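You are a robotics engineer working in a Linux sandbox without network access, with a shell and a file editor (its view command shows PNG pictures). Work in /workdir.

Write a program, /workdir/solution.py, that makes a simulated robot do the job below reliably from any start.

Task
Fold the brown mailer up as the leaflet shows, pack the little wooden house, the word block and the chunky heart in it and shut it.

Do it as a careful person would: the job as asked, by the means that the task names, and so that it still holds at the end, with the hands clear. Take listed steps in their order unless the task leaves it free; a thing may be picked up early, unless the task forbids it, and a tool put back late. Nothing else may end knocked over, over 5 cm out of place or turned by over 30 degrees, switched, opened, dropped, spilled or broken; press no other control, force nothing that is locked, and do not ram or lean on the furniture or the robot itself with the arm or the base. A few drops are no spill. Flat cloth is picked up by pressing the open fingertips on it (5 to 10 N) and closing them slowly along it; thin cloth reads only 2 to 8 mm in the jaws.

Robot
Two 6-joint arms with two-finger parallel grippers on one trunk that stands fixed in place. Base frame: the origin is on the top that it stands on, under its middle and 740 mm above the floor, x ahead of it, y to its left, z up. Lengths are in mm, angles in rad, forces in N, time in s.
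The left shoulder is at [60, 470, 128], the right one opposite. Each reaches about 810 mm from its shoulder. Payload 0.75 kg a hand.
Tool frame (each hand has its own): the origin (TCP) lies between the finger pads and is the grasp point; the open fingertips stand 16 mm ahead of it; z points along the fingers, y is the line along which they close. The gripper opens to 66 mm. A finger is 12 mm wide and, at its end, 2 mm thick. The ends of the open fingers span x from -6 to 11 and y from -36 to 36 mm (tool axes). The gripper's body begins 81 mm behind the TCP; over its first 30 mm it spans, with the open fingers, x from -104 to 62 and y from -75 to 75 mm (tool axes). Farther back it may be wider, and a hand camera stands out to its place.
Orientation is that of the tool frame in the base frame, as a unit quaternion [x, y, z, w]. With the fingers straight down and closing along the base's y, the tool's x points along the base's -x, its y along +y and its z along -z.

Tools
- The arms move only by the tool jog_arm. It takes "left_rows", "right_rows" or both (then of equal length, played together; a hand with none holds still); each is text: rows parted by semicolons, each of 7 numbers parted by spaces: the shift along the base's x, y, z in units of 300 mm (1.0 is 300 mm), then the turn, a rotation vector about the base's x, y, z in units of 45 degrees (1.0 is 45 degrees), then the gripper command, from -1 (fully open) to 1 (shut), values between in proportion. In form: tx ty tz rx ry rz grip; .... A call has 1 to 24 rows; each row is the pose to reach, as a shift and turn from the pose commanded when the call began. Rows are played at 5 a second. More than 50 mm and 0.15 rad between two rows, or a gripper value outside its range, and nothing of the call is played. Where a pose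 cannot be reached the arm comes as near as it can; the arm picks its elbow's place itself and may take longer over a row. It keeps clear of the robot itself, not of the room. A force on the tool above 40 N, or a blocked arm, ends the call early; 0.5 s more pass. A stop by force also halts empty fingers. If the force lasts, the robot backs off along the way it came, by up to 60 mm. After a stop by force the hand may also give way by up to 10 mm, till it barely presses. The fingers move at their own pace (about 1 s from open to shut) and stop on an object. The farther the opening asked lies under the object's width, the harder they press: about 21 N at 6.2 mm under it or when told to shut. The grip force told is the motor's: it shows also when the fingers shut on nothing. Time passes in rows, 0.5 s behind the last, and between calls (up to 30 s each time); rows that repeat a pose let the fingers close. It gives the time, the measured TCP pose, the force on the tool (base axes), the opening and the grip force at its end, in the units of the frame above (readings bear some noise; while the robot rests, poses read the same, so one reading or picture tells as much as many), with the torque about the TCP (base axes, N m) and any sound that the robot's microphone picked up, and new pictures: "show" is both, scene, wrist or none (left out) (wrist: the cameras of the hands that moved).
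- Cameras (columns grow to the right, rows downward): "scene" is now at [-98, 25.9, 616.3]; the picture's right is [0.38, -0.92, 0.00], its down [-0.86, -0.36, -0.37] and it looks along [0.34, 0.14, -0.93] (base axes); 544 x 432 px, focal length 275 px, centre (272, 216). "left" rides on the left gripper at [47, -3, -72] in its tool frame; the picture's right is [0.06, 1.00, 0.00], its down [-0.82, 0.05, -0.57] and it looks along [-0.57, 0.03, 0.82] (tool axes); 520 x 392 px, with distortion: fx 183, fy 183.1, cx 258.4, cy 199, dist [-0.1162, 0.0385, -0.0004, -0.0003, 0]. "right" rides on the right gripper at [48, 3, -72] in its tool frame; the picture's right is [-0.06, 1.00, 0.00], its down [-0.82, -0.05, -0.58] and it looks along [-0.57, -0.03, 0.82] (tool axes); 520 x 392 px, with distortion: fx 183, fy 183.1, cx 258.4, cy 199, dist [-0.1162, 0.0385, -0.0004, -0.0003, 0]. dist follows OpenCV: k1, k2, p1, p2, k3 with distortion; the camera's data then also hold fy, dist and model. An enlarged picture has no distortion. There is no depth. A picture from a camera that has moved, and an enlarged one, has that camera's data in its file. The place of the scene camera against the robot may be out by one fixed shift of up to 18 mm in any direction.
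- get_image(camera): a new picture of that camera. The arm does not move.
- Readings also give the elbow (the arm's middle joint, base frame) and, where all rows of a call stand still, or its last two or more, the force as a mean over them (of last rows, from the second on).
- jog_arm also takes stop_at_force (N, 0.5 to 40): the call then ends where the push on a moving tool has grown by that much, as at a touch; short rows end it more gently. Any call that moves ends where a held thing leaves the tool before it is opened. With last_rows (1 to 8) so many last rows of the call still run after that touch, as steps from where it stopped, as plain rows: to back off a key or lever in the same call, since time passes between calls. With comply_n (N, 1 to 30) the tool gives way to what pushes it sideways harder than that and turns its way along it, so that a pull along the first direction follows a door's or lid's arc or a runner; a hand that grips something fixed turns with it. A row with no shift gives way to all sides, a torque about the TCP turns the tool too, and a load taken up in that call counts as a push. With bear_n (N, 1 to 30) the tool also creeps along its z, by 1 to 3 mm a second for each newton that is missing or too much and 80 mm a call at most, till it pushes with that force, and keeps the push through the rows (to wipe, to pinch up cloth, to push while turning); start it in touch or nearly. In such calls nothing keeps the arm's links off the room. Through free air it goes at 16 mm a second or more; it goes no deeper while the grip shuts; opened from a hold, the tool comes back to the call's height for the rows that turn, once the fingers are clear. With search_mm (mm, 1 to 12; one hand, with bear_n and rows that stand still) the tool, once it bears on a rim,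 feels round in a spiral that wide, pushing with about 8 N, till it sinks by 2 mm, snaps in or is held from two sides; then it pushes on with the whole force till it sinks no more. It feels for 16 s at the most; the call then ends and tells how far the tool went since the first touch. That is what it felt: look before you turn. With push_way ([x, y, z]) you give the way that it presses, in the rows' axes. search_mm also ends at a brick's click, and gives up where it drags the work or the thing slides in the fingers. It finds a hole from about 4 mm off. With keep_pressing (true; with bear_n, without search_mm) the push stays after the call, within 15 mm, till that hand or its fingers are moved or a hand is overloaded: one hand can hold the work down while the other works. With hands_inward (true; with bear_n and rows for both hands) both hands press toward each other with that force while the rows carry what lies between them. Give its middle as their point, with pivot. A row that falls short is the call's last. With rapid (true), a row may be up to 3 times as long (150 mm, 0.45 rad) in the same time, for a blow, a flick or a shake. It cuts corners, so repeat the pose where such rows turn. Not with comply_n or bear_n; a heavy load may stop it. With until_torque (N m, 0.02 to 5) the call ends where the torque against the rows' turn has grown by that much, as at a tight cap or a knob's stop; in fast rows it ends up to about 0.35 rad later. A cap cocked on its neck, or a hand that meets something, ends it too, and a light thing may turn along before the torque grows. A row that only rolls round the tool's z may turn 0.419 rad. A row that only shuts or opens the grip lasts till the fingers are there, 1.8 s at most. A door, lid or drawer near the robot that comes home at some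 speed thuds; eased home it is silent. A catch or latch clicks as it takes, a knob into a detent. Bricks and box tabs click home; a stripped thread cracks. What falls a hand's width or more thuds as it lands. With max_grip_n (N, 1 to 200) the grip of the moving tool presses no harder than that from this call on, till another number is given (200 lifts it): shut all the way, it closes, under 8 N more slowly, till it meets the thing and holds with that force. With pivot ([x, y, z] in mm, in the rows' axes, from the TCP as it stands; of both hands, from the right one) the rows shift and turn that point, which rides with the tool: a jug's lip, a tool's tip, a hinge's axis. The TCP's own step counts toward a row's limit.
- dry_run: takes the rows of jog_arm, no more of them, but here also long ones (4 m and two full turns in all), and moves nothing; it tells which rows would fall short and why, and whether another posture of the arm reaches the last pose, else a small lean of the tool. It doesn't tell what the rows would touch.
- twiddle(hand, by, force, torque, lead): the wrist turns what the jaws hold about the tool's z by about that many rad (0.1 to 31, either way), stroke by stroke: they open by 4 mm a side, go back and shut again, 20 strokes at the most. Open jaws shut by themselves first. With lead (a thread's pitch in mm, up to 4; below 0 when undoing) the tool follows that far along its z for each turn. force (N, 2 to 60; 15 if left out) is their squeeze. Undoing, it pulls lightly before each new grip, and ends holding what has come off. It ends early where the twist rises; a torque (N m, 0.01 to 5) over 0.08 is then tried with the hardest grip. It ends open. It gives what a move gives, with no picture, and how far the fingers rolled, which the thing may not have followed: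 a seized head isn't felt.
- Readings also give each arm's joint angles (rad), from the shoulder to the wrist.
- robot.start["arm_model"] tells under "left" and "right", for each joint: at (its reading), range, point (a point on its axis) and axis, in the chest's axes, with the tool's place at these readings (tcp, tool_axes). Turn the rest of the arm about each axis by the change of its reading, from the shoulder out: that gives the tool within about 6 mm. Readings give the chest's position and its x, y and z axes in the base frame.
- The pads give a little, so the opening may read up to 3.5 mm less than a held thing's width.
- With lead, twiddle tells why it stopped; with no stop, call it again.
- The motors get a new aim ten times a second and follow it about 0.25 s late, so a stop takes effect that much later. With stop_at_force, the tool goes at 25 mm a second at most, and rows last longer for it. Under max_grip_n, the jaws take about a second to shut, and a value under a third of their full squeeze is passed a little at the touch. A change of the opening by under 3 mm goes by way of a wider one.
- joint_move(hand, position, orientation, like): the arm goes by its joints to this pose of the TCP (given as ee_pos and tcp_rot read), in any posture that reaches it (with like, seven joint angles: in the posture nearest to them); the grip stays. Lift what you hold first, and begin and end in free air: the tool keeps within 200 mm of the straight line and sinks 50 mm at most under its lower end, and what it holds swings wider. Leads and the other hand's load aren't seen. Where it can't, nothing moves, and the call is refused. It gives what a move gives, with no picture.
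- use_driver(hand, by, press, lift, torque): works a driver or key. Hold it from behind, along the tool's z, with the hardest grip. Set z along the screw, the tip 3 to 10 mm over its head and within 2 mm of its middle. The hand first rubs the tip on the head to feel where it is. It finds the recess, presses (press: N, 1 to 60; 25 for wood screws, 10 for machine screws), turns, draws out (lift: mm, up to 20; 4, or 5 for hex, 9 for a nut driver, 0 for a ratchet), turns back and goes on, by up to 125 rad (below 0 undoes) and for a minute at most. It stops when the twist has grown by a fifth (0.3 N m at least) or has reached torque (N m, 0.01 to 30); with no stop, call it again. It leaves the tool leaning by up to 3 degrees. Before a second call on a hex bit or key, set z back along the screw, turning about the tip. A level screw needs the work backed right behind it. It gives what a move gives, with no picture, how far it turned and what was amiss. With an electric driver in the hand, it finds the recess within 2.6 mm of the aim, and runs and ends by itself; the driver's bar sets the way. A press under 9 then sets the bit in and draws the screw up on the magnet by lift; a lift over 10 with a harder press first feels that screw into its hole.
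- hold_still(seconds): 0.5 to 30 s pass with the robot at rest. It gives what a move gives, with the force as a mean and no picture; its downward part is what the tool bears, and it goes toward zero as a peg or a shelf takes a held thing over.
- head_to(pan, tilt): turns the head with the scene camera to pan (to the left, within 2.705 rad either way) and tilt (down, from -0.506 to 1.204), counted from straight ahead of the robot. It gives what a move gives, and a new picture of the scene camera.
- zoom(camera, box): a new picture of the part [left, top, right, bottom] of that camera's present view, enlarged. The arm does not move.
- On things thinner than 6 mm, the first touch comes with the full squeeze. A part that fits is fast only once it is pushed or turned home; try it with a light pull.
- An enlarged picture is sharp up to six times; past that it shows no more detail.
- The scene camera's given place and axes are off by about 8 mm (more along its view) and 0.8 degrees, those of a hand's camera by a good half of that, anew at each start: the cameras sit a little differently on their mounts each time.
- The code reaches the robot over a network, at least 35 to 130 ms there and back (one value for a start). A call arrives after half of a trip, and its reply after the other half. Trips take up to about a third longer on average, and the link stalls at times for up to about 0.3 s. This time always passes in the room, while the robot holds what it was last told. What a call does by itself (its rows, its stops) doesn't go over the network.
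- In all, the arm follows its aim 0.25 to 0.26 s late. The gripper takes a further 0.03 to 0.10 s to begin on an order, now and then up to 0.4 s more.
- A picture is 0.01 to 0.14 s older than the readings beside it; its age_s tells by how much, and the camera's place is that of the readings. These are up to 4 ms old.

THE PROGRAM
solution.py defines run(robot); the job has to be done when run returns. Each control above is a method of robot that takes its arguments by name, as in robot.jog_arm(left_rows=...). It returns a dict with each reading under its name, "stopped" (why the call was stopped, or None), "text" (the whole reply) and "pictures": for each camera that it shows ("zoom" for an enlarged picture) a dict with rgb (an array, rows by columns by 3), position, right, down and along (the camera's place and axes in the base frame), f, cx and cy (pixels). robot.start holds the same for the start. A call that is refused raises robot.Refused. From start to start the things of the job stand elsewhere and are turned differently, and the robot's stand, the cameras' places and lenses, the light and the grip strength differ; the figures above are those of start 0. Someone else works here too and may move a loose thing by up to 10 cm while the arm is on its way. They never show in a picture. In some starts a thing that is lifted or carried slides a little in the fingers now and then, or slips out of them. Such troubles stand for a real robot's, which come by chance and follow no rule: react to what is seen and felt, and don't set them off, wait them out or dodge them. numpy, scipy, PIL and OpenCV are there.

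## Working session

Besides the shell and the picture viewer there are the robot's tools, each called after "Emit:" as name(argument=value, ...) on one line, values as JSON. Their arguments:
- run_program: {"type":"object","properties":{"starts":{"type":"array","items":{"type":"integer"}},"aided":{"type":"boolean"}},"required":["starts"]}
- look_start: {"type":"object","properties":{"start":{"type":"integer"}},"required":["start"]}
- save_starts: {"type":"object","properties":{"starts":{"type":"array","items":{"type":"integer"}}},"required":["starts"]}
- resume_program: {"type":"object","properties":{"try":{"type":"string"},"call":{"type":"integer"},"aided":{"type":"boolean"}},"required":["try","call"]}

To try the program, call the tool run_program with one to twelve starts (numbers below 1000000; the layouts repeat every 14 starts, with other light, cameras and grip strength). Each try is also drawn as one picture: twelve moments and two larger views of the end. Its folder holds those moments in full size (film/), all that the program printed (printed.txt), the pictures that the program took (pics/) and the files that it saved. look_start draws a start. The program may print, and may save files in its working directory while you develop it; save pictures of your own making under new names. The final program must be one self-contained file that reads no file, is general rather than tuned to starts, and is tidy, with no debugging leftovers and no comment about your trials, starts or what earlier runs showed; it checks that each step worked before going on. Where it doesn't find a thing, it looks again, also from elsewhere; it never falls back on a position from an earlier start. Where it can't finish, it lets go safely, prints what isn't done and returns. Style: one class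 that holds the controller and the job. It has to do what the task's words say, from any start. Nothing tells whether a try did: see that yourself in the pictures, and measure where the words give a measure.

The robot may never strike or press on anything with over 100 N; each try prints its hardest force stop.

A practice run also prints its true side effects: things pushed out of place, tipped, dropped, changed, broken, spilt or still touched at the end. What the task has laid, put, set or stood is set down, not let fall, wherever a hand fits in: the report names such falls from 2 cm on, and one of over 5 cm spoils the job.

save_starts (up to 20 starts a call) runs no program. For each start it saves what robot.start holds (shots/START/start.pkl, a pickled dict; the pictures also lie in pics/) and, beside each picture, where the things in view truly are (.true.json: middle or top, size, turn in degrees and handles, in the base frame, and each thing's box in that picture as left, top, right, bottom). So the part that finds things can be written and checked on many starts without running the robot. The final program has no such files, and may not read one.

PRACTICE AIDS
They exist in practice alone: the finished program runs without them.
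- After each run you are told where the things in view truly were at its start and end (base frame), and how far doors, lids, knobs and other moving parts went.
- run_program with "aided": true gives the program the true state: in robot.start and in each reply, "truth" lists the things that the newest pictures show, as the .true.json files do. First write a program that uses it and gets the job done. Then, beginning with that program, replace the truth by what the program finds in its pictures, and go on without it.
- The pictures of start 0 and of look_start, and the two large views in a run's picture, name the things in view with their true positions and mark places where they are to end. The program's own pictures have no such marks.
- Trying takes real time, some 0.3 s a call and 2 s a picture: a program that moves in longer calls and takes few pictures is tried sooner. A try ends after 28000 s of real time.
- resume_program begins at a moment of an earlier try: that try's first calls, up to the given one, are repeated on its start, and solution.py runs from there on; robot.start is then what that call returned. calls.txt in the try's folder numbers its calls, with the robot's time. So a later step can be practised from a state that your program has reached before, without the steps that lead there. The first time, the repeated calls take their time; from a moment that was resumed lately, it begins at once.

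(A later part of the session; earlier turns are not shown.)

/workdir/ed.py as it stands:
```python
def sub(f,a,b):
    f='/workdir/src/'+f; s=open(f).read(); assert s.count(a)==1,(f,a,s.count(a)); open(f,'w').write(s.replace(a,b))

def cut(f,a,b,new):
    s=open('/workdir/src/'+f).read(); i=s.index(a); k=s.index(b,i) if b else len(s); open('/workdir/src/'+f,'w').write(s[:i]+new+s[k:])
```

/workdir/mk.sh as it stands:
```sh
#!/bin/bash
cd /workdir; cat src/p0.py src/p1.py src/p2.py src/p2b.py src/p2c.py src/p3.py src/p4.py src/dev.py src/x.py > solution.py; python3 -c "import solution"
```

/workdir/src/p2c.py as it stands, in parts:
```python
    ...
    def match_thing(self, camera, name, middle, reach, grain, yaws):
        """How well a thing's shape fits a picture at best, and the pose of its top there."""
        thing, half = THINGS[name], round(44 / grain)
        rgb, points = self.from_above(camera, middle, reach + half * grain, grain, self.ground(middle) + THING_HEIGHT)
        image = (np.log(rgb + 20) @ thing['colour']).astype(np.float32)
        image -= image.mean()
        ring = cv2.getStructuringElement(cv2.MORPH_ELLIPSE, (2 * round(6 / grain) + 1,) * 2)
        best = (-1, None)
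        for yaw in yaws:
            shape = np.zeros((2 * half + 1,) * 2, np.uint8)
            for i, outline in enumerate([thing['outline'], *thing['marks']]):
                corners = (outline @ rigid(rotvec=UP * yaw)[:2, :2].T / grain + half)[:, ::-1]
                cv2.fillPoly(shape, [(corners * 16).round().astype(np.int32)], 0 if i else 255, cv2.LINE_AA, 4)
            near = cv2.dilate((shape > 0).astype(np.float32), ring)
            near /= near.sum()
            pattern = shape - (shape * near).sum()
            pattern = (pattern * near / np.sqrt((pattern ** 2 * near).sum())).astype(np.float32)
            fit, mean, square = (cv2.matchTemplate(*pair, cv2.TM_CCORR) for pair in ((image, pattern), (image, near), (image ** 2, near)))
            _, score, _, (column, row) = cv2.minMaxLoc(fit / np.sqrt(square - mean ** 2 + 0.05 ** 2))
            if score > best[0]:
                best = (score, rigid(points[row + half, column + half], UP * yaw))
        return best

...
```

View /workdir/v/a.png

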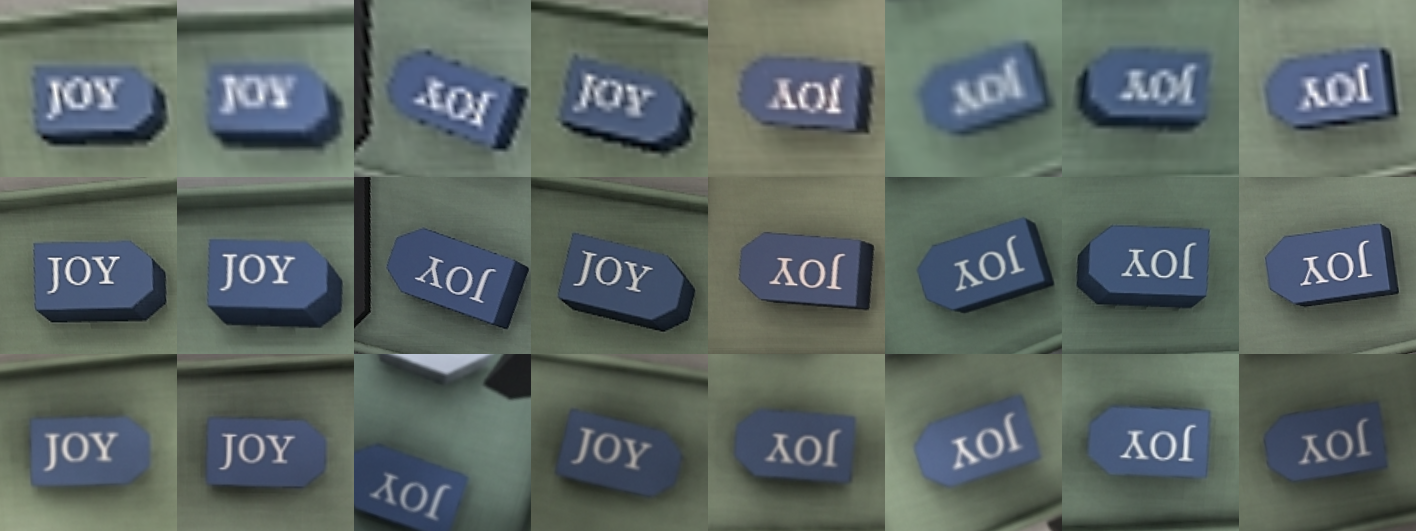

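```bash
cd /workdir && cat > e_.py <<'E'
from ed import sub,cut
sub('p2c.py',"""        image = (np.log(rgb + 20) @ thing['colour']).astype(np.float32)
        image -= image.mean()
""","""        image = np.maximum(np.log(rgb + 20) @ thing['colour'], 0).astype(np.float32)
        image = cv2.morphologyEx(image, cv2.MORPH_CLOSE, np.ones((2 * round(2 / grain) + 1,) * 2))
        image -= image.mean()
""")
E
python3 e_.py && ./mk.sh && python3 t.py
```

```text
0 lw 0.84 [-4 -2]0 lz 0.82 [-4 -3]0 lh 0.86 [-4 -1]0 FP0.40
   ww 0.70 [-8 -5]-3 wz 0.79 [-7 -4]-3 wh 0.86 [-4 -1]1 FP0.32
   cw 0.84 [-6 -6]2 cz 0.81 [-5 -5]2 ch 0.93 [-29 -17]2 FP0.19
1 lw 0.84 [-4 -2]1 lz 0.83 [-4 -2]-1 lh 0.86 [-5 -2]-1 FP0.40
   ww 0.59 wz 0.70 [-5 -2]0 wh 0.88 [-5 -1]0 FP0.26
   cw 0.81 [-6 -7]3 cz 0.76 [-4 -3]1 ch 0.93 [-4 -1]1 FP0.17
3 lw 0.82 [-2 -2]1 lz 0.80 [-2 -2]1 lh 0.84 [-2 -1]0 FP0.41
   ww 0.73 [-5 -7]0 wz 0.84 [-4 -4]0 wh 0.89 [-23  21]-3 FP0.28
   cw 0.79 [-6 -5]5 cz 0.76 [-4 -4]3 ch 0.93 [-3 -2]0 FP0.20
4 lw 0.84 [-6 -2]0 lz 0.82 [-6 -3]0 lh 0.85 [-7 -1]0 FP0.41
   ww 0.74 [-9 -4]-1 wz 0.83 [-9 -3]-1 wh 0.85 [-7 -1]-1 FP0.24
   cw 0.85 [-6 -4]-2 cz 0.82 [-6 -3]0 ch 0.93 [-7  1]-2 FP0.18
6 lw 0.83 [-2  1]0 lz 0.81 [-2  1]0 lh 0.86 [-1  2]0 FP0.44
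   ww 0.68 [-2 -4]1 wz 0.82 [-2 -3]-1 wh 0.84 [-1  1]-1 FP0.13
   cw 0.80 [-5 -3]4 cz 0.77 [-3 -1]2 ch 0.93 [-1  1]0 FP0.20
7 lw 0.84 [-2  0]0 lz 0.83 [-2  0]0 lh 0.85 [-2  1]-0 FP0.38
   ww 0.72 [-1 -4]-3 wz 0.88 [-1 -4]-1 wh 0.86 [-1 -1]1 FP0.34
   cw 0.82 [-5 -4]0 cz 0.78 [-4 -3]0 ch 0.93 [-2  0]0 FP0.09
10 lw 0.83 [2 2]0 lz 0.81 [2 2]0 lh 0.85 [0 1]0 FP0.44
   ww 0.67 [-1  4]5 wz 0.78 [1 2]1 wh 0.91 [1 1]1 FP0.30
   cw 0.76 [-8 -1]-40 cz 0.74 [2 1]0 ch 0.92 [-1  1]0 FP0.11
12 lw 0.84 [0 1]-1 lz 0.81 [0 2]1 lh 0.85 [0 2]1 FP0.39
   ww 0.78 [-1 -2]0 wz 0.89 [ 0 -1]0 wh 0.86 [-1  1]0 FP0.34
   cw 0.82 [-4 -2]3 cz 0.80 [-2  0]-1 ch 0.93 [1 1]1 FP0.20
```

```bash
cd /workdir && ls runs/046_start2 runs/029_start2; cat runs/046_start2/printed.txt | cut -c1-200 | head -70; cat src_bak_053/x.py; head -c 1500 runs/029_start2/printed.txt
```

```text
runs/029_start2:
calls.txt
film
film.png
front.pkl
log.pkl
pics
printed.txt
replies.txt
solution.py
turned.pkl

runs/046_start2:
calls.txt
film
film.png
log.pkl
pics
printed.txt
replies.txt
side2.pkl
solution.py
wing1.pkl
wing2.pkl
    easiest right *0.4/28 9.0/28
#484 held: moved [0.4 1.2] -0.1 TRUE BW=85 FW=89 e+f=89 e-b=86 e-f=88 i+=84 o+=90 o-=51 t+=95
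    easiest left 1.2/30 1.0/-10:lid@7 9.0/26 1.0/-10:lid@7 *0.6/30 1.0/-10:lid@7 6.4/9:o-@9 1.4/9:o-@9 2.4/9:w-@3 0.9/-1:tuck@5
#494 rolled: moved [-0.9  1.8] 0.2 TRUE BW=86 FW=90 e+f=89 e-b=90 e-f=90 i+=85 i-=55 o+=90 o-=90 t+=95 t-=98
    l tip [-77.8  -9.4  17.9] err [0.6 0.6 0.2] F [2.3 0.2 4.8] w 29.3 q [ 78  21 100  -8  59 -88]
   >> 496 stopped in row 1 (left hand): the held thing left the tool; the commanded pose is now the measured one
   STOP 496 stopped in row 1 (left hand): the held thing left the tool; the commanded pose is now the measured one
#497 pinched: moved [-1.4  1.7] 0.2 TRUE FW=90 e+f=89 e-b=89 e-f=90 i+=85 i-=99 o+=90 o-=90 t+=94 t-=80 w-=-5
    l tip [-87.9  -9.5  18. ] err [0. 0. 0.] F [-0.6 -0.3  0. ] w 17.0 q [ 78  19 103  -9  58 -87]
#500 pinched: moved [-0.4  2.3] -0.1 TRUE FW=90 e+f=89 e-b=90 e-f=90 i+=85 i-=99 o+=90 o-=90 t+=94 t-=81 w-=-5
    l tip [-87.   -8.1  22.7] err [0.8 1.9 4.1] F [-4.6  0.6  0. ] w 8.5 q [ 78  19 102  -8  59 -87]
#503 eased: moved [-0.7  2.6] -0.1 TRUE FW=90 e+f=89 e-b=90 e-f=90 i+=85 i-=98 o+=90 o-=90 t+=94 t-=81 w-=-5
    l tip [-87.1  -7.9  23.3] err [-0.1  0.2  0.6] F [-0.8  0.3 -0.2] w 9.7 q [ 78  19 102  -8  59 -88]
#505 eased: moved [-0.7  2.3] -0.1 TRUE FW=90 e+f=89 e-b=89 e-f=90 i+=85 i-=98 o+=90 o-=90 t+=94 t-=82 w-=-5
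    l tip [-85.7  -7.8  24.7] err [1.3 0.3 2.1] F [-2.  -0.3 -2.8] w 14.0 q [ 78  19 102  -9  59 -87]
#507 open: moved [-0.7  2.3] -0.1 TRUE FW=90 e+f=89 e-b=89 e-f=90 i+=85 i-=98 o+=90 o-=90 t+=94 t-=82 w-=-5
#513 left: moved [-1.1  2.1] 0.2 SEEN 0.91 BW=86 FW=89 e+b=87 e+f=86 e-b=90 e-f=90 i+=89 i-=94 o+=89 o-=89 t+=89 t-=90 w-=-5 | ERR [ 0.7 -0.3] -0.0 i+=4 i-=-4 t+=-5 t-=8
    easiest left *0.4/49 0.4/49
#520 seat: moved [-0.3 -0.6] 0.1 TRUE FW=90 e+f=89 e-b=89 e-f=89 i+=85 i-=91 o+=90 o-=90 t+=94 t-=88 w-=-5
    l tip [-76.8  -8.   58.3] err [-0.7 -0.2 -1.1] F [ 3.3 -1.7 11.3] w 0.0 q [ 83   3 130 -62  24  -2]
#523 seat: moved [-0.9 -0.5] 0.6 TRUE FW=90 e+f=89 e-b=89 e-f=89 i+=85 i-=84 o+=90 o-=89 t+=94 t-=95 w-=-5
    l tip [-78.   -8.2  57.6] err [-1.2 -0.2 -0.7] F [ 5.3  0.2 17.4] w 0.0 q [ 83   3 130 -61  24  -4]
#534 rest: moved [-1.8 -1.6] 0.7 SEEN 0.91 BW=87 FW=88 e+b=88 e+f=86 e-b=90 e-f=92 i+=89 i-=90 o+=89 o-=89 t+=89 t-=89 w-=-5 | ERR [ 0.5 -0.2] 0.1 i+=4 i-=6 t+=-5 t-=-6
== saved side2 call 534 t 1478.9
    easiest right *0.2/37 0.2/34
    easiest left *0.4/17 9.0/28
#543 held: moved [-0.4  0.6] -0.1 TRUE BW=86 FW=90 e+f=89 e-b=89 e-f=89 i+=85 i-=84 o+=90 o-=90 t+=94 t-=95
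#551 third: moved [-1.   0.3] -0.4 tilt2 TRUE BW=89 FW=90 e-b=89 e-f=90 i+=85 i-=84 o+=90 o-=90 t+=94 t-=95 w+=42
#555 half: moved [-1.5  0.3] 0.0 tilt1 TRUE FW=90 e-b=89 e-f=90 i+=85 i-=84 o+=90 o-=90 t+=94 t-=95 w+=98
#561 wing: moved [-2.4  0.8] 0.3 TRUE FW=90 e-b=89 e-f=90 i+=85 i-=84 lid=-3 o-=90 t+=94 t-=95 w+=158
    r tip [ 45.7  51.9 111.9] err [-0.4 -0.3 -0.4] F [ 2.3 -2.4  1.1] w 18.0 q [ 43  15 127 -75 -60  40]
#576 wing: moved [-2.5  0.6] 0.2 SEEN 0.92 BW=90 FW=89 e+b=88 e+f=86 e-b=90 e-f=92 i+=89 i-=90 o+=89 o-=89 t+=89 t-=88 w+=92 w-=-5 | ERR [ 0.6 -0.2] -0.1 i+=4 i-=6 t+=-5 t-=-6
== saved wing1 call 576 t 1558.0
    easiest left 0.3/33 *0.2/37
    easiest right 0.4/-2:w+@1 9.0/-2:w+@1 0.3/-2:w+@1 9.0/-2:w+@1 *0.3/18 9.0/18
#586 held: moved [ 1.1 -0.2] -0.2 TRUE BW=89 FW=90 e+f=90 e-f=90 i+=85 i-=84 o+=90 o-=90 t+=94 t-=95 w+=93
#596 third: moved [0.5 0.1] 0.2 tilt1 TRUE BW=90 FW=91 e+f=90 e-b=90 i+=85 i-=84 o+=90 o-=90 t+=94 t-=95 w-=39
#600 half: moved [0.9 0.2] 0.1 tilt1 TRUE FW=91 e+f=90 e-b=90 i+=85 i-=84 lid=4 o+=90 o-=90 t+=94 t-=95 w-=99
#606 wing: moved [1.6 1.1] -0.5 TRUE FW=91 e+f=90 e-b=90 i+=85 i-=84 lid=-3 o+=90 t+=94 t-=95 w-=158
    l tip [-44.6  47.9 113.2] err [1.5 1.2 1. ] F [-2.6 -1.   1.7] w 18.0 q [ 56   7 139 -29 -45  18]
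#623 wing: moved [1.  0.9] -0.1 SEEN 0.93 BW=92 FW=90 e+b=88 e+f=86 e-b=90 e-f=92 i+=89 i-=91 o+=89 o-=89 t+=89 t-=88 w+=93 w-=94 | ERR [ 0.5 -0.3] -0.0 i+=4 i-=6 t+=-5 t-=-7
== saved wing2 call 623 t 1644.9

def experiment(j):
    j.load('052_start2/wing2'); self=j; j.only=('lid','tuck','BW','w+','w-')
    j.hold_side('left',10); j.peek('held',adopt=False)
    j.tuck_in('right'); j.peek('tucked',adopt=False); j.save('tucked')
    j.push_lid('right',90); j.release_side('left'); j.peek('shut',adopt=False); j.dwell(20); j.peek('shut',adopt=False)
    easiest left ['0.4/53', '0.4/53'] 1
#60 held: moved [-1.2 -0.8  0. ] -0.0 z2 tilt0 
    easiest right ['0.4/36', '0.5/36'] 0
#70 scooped: moved [2.9 6.4 0. ] -1.1 z2 tilt0 FW=36
#72 rest: moved [3.1 5.6 0. ] -1.3 z2 tilt0 FW=15
#76 over: moved [ 0.4 -0.6  0. ] 0.0 z2 tilt0 FW=131
#85 rest: moved [ 1.3 -2.2  0. ] 0.4 z2 tilt0 FW=77
== saved front call 85 t 161.7
    easiest right ['1000.1/36', '0.5/36'] 1
#101 turned: moved [-1.3  0.5  0. ] -0.4 z2 tilt0 FW=77
== saved turned call 101 t 214.2
```

```bash
cd /workdir && sed -n '/^def experiment/,$p' runs/046_start2/solution.py; sed -n '/^def experiment/,$p' runs/029_start2/solution.py;  sed -n '/^def experiment/,$p' runs/037_start2/solution.py; sed -n '/^def experiment/,$p' runs/043_start2/solution.py; sed -n '/^def experiment/,$p' runs/052_start2/solution.py; cat runs/037_start2/printed.txt | grep '^#' | cut -c1-200; cat runs/053_start2/printed.txt | cut -c1-170; nproc
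```

```text
def experiment(j):
    j.load('044_start2/curled'); self=j
    j.lock_side('left'); j.leave('left'); j.peek('left',('outer',-1))
    j.seat_side('left'); j.leave('left')
    j.let_go('right'); j.peek('rest',BW,FW,('outer',-1));  j.save('side2')
    if j.angles['outer',-1]<80: return
    j.fold_wing('right',158); j.peek('wing',('wing',1),'lid'); j.save('wing1')
    j.fold_wing('left',158); j.peek('wing',('wing',-1),'lid'); j.save('wing2')
def experiment(j):
    j.load('019_start2/cal'); self=j; W=('wall',FRONT)
    hand=min(HANDS,key=lambda h:np.linalg.norm(j.at(0,-200,0)-j.model[h]['point'][1])); s=j.side_of(hand); o=j.other(hand)
    j.hold_down(o,s*10,17,yaw=5); j.peek('held')
    j.scoop(hand,W,57.2,s*22); j.peek('rest')
    j.bend_front(hand,s*25); j.leave(hand); j.leave(o); j.peek('rest'); j.save('front')
    j.turn_mailer(vec(215,-40,0),-np.pi/2); j.peek('turned'); j.save('turned')
def experiment(j):
    j.load('036_start2/walls'); self=j; j.angles={n:0. for n in PANELS}; j.angles.update({BW:74,FW:81}); j.peek('start',BW)
    j.bend_back('right'); j.peek('rest',BW); j.save('back')
    j.fold_back_ear('right'); j.peek('rest',BW,('ear',1,1))
    j.fold_back_ear('left'); j.peek('rest',BW,('ear',-1,1)); j.save('bears')
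    j.fold_front_ear('right'); j.peek('rest',FW,('ear',1,-1))
    j.fold_front_ear('left'); j.peek('rest',FW,('ear',-1,-1)); j.save('ears')
def experiment(j):
    j.load('038_start2/curled'); self=j
    j.lock_side('right'); j.leave('right'); j.peek('left',('outer',1))
    j.seat_side('right'); j.leave('right'); j.peek('left',adopt=False)
    j.let_go('left'); j.peek('rest',BW,FW); j.dwell(20); j.peek('later',adopt=False);  j.save('side1')
    c=project(j.corrected(('scene',j.view,j.view)),j.at(75,0,25))
    r=j.robot.zoom(camera='scene',box=[int(v) for v in np.r_[c-(40,32),c+(40,32)]])
def experiment(j):
    j.load('050_start2/tuck'); self=j; j.only=('lid','tuck','BW','w+','w-')
    j.fold_wing('right',155); j.peek('wing',('wing',1),'lid')
    j.fold_wing('left',155); j.peek('wing',('wing',-1),'lid'); j.save('wing2')
    j.hold_side('left',5); j.peek('held',adopt=False)
    j.push_lid('right',78); j.peek('lid','lid','tuck'); j.save('lid')
    j.tuck_in('right'); j.peek('tucked','lid','tuck'); j.save('tucked')
    j.push_lid('right',92); j.release_side('left'); j.peek('shut',adopt=False); j.dwell(20); j.peek('shut',adopt=False)
#199 start: moved [-1.8 -4.5] 3.8 SEEN 0.94 BW=74 FW=80 | ERR [0.  0.1] -0.5 
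#214 behind: moved [1.8 0.3] 0.2 TRUE BW=98 FW=81 w-=-5
#218 over: moved [ 1.4 -3.2] -1.2 TRUE BW=144 FW=81 e+b=-16 e-b=-16 w-=-5
#230 rest: moved [-5.4 -2.1] -2.5 SEEN 0.95 BW=83 FW=80 w-=-4 | ERR [-0.1  0.2] 0.5 
#240 held: moved [-0.3 -3.5] -0.6 TRUE BW=81 FW=81 e-b=-3 lid=4 w-=-5
#246 half: moved [-1.5 -5.6] -1.5 TRUE BW=82 e+b=42 e-b=-3 lid=3 w-=-4
#252 ear: moved [-0.5 -3.8] -0.4 TRUE BW=82 FW=81 e+b=148 e-b=-3 w-=-4
#264 rest: moved [-0.4 -3.8] -0.5 SEEN 0.95 BW=83 FW=80 e+b=88 w-=-4 | ERR [-0.2 -0.1] -0.0 
#271 held: moved [-0.9 -0.8] -0.9 TRUE BW=83 FW=81 e+b=88 w-=-4
#279 half: moved [ 1.4 -4. ] 0.9 TRUE BW=85 e+b=88 e-b=41 w-=-4
#284 ear: moved [ 0.8 -1.8] -0.8 TRUE BW=85 FW=81 e+b=88 e-b=146 w-=-4
#294 rest: moved [ 0.6 -2. ] -1.0 SEEN 0.95 BW=85 FW=80 e+b=88 e-b=87 w-=-4 | ERR [ 0.2 -0.2] 0.2 
#303 held: moved [-1.5  0.4] -0.1 TRUE BW=84 FW=83 e+b=88 e-b=86 w-=-5
#309 ear: moved [-4.2  2.5] 0.9 TRUE BW=84 FW=83 e+b=88 e+f=143 e-b=86
#319 rest: moved [-4.8  2.7] 0.8 SEEN 0.95 BW=84 FW=80 e+b=88 e+f=85 e-b=87 w-=-4 | ERR [-0.2 -0.3] -0.1 
#331 held: moved [1.8 2.3] 0.5 TRUE BW=83 FW=83 e+b=88 e+f=84 e-b=86
#337 ear: moved [1.5 3.4] -0.1 TRUE BW=83 FW=84 e+b=88 e+f=84 e-b=86 e-f=146 w-=-5
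#347 rest: moved [1.2 3. ] 0.1 SEEN 0.94 BW=84 FW=81 e+b=88 e+f=85 e-b=87 e-f=87 w-=-4 | ERR [0.5 0.1] -0.3 
    easiest left 0.3/39 *0.3/39
#673 held: moved [-0.4 -0.1] -0.2 tilt2 TRUE BW=91 tuck=68 w+=94 w-=91
    easiest right *0.3/17 0.5/13
#680 [ 1. 68. 32. 44.]: moved [-0.9  0.3] 0.0 tilt3 TRUE BW=91 lid=4 tuck=70 w+=94 w-=90
    r tip [-32.1  36.8 144.6] err [ 0.2 -0.7 -1.2] F [ 1.4  0.7 -2.7] w 66.1 q [ 50  39  71  66  88 -43]
#683 [12. 68. 32. 44.]: moved [-1.4  0.1] -0.2 tilt3 TRUE BW=91 lid=11 tuck=75 w+=94 w-=90
    r tip [-32.   22.7 141.9] err [0.6 1.7 0.2] F [-3.3  6.2 -0.5] w 66.1 q [ 52  33  76  60  82 -48]
#686 [23. 68. 32. 44.]: moved [-1.6 -0.9] -0.7 tilt2 TRUE BW=91 lid=21 tuck=76 w+=94 w-=90
    r tip [-32.3   7.2 134.9] err [0.5 1.6 0.4] F [-4.6  8.7  0.5] w 66.1 q [ 56  27  82  53  74 -52]
#688 [34. 68. 32. 44.]: moved [-1.9 -1.5] -1.3 tilt2 TRUE BW=91 lid=33 tuck=74 w+=94 w-=90
    r tip [-32.8  -6.8 125. ] err [0.3 1.2 0.4] F [-5.5  7.6  1.3] w 66.1 q [ 60  22  88  46  65 -53]
#693 [38 85 34 45]: moved [-1.9 -1.5] -1.3 tilt2 TRUE BW=91 lid=38 tuck=89 w+=94 w-=90
    r tip [-34.5 -11.6 115.6] err [-1.2  0.1  0.6] F [ 4.7 -4.   1.7] w 61.4 q [ 64  18  92  38  56 -54]
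#695 [ 42 100  35  45]: moved [-1.9 -1.5] -1.3 tilt1 TRUE BW=91 lid=43 tuck=102 w+=94 w-=90
    r tip [-33.6 -14.5 105.7] err [-0.2 -1.5 -1.1] F [-5.1  3.5  2.7] w 54.2 q [ 68  16  96  29  47 -50]
#699 [ 47 113  35  45]: moved [-2.2 -1.4] -1.1 tilt1 TRUE BW=91 lid=47 tuck=116 w+=94 w-=90
    r tip [-34.  -14.5  98.6] err [-0.4 -0.7 -0.5] F [-3.2 -0.   2. ] w 47.0 q [ 72  14 100  17  39 -43]
#701 [ 54 114  35  45]: moved [-2.1 -1.1] -1.0 TRUE BW=91 lid=51 tuck=118 w+=94 w-=90
    r tip [-33.9 -16.5  91.3] err [-0.   1.4  0.6] F [-5.5  1.7  2.6] w 47.0 q [ 76  13 102   5  34 -34]
#704 [ 61 112  35  45]: moved [-2.1 -1.1] -1.0 TRUE BW=91 lid=58 tuck=113 w+=94 w-=90
    r tip [-33.4 -21.8  82.5] err [0.6 0.1 0.3] F [ 1.5 -3.   1.7] w 50.4 q [ 80  13 104  -9  31 -23]
#706 [ 68 108  30  45]: moved [-2.1 -1.1] -1.0 TRUE BW=91 lid=65 tuck=112 w+=94 w-=90
    r tip [-34.8 -23.2  76. ] err [-0.6  1.7  0.2] F [ 5.  -2.1  3.2] w 50.7 q [ 81  14 103 -12  33 -19]
#710 [ 74 102  21  45]: moved [-2.3 -1.1] -1.1 TRUE BW=91 lid=71 tuck=106 w+=94 w-=90
    r tip [-35.2 -26.1  73.2] err [-0.9  1.   0.7] F [ 4.6 -0.7  3.1] w 49.3 q [ 79  16 100  -3  38 -26]
#712 [80 92 11 45]: moved [-2.3 -1.1] -1.1 TRUE BW=91 lid=79 tuck=99 w+=94 w-=90
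    r tip [-33.8 -29.3  69. ] err [ 0.6 -0.4 -0.4] F [ 3.7 -1.8  1.4] w 48.4 q [ 77  18  96   5  44 -32]
#718 tucked: moved [-2.6 -1. ] -1.0 tilt2 TRUE BW=91 lid=78 tuck=99 w+=94 w-=90
== saved tucked call 718 t 1860.6
    easiest right 0.3/46 *0.2/52
#723 half: moved [-2.8 -1.1] -1.2 tilt1 TRUE BW=91 lid=81 tuck=97 w+=94 w-=90
    r tip [-29.9 -29.9  76.2] err [0.1 1.1 2.9] F [-0.7  1.   3.7] w 0.0 q [ 73  15 103  21  38 -30]
#725 down: moved [-3.1 -0.9] -1.0 tilt1 TRUE BW=91 lid=89 tuck=91 w+=94 w-=90
    r tip [-30.6 -32.6  65. ] err [-0.6 -0.4  2.5] F [-0.2 -0.8  5.1] w 0.0 q [ 73  16 103  22  36 -46]
#727 down: moved [-3.6 -0.8] -1.0 tilt1 TRUE BW=91 lid=90 tuck=90 w+=94 w-=90
    r tip [-30.3 -32.8  63.1] err [-0.3 -0.5  0.6] F [-0.2  0.6  3.2] w 0.0 q [ 73  16 103  22  36 -46]
#739 shut: moved [-3.7 -0.5] -1.0 TRUE w+=94 w-=90
#741 shut: moved [-3.7 -0.5] -1.0 TRUE w+=94 w-=90
2
```

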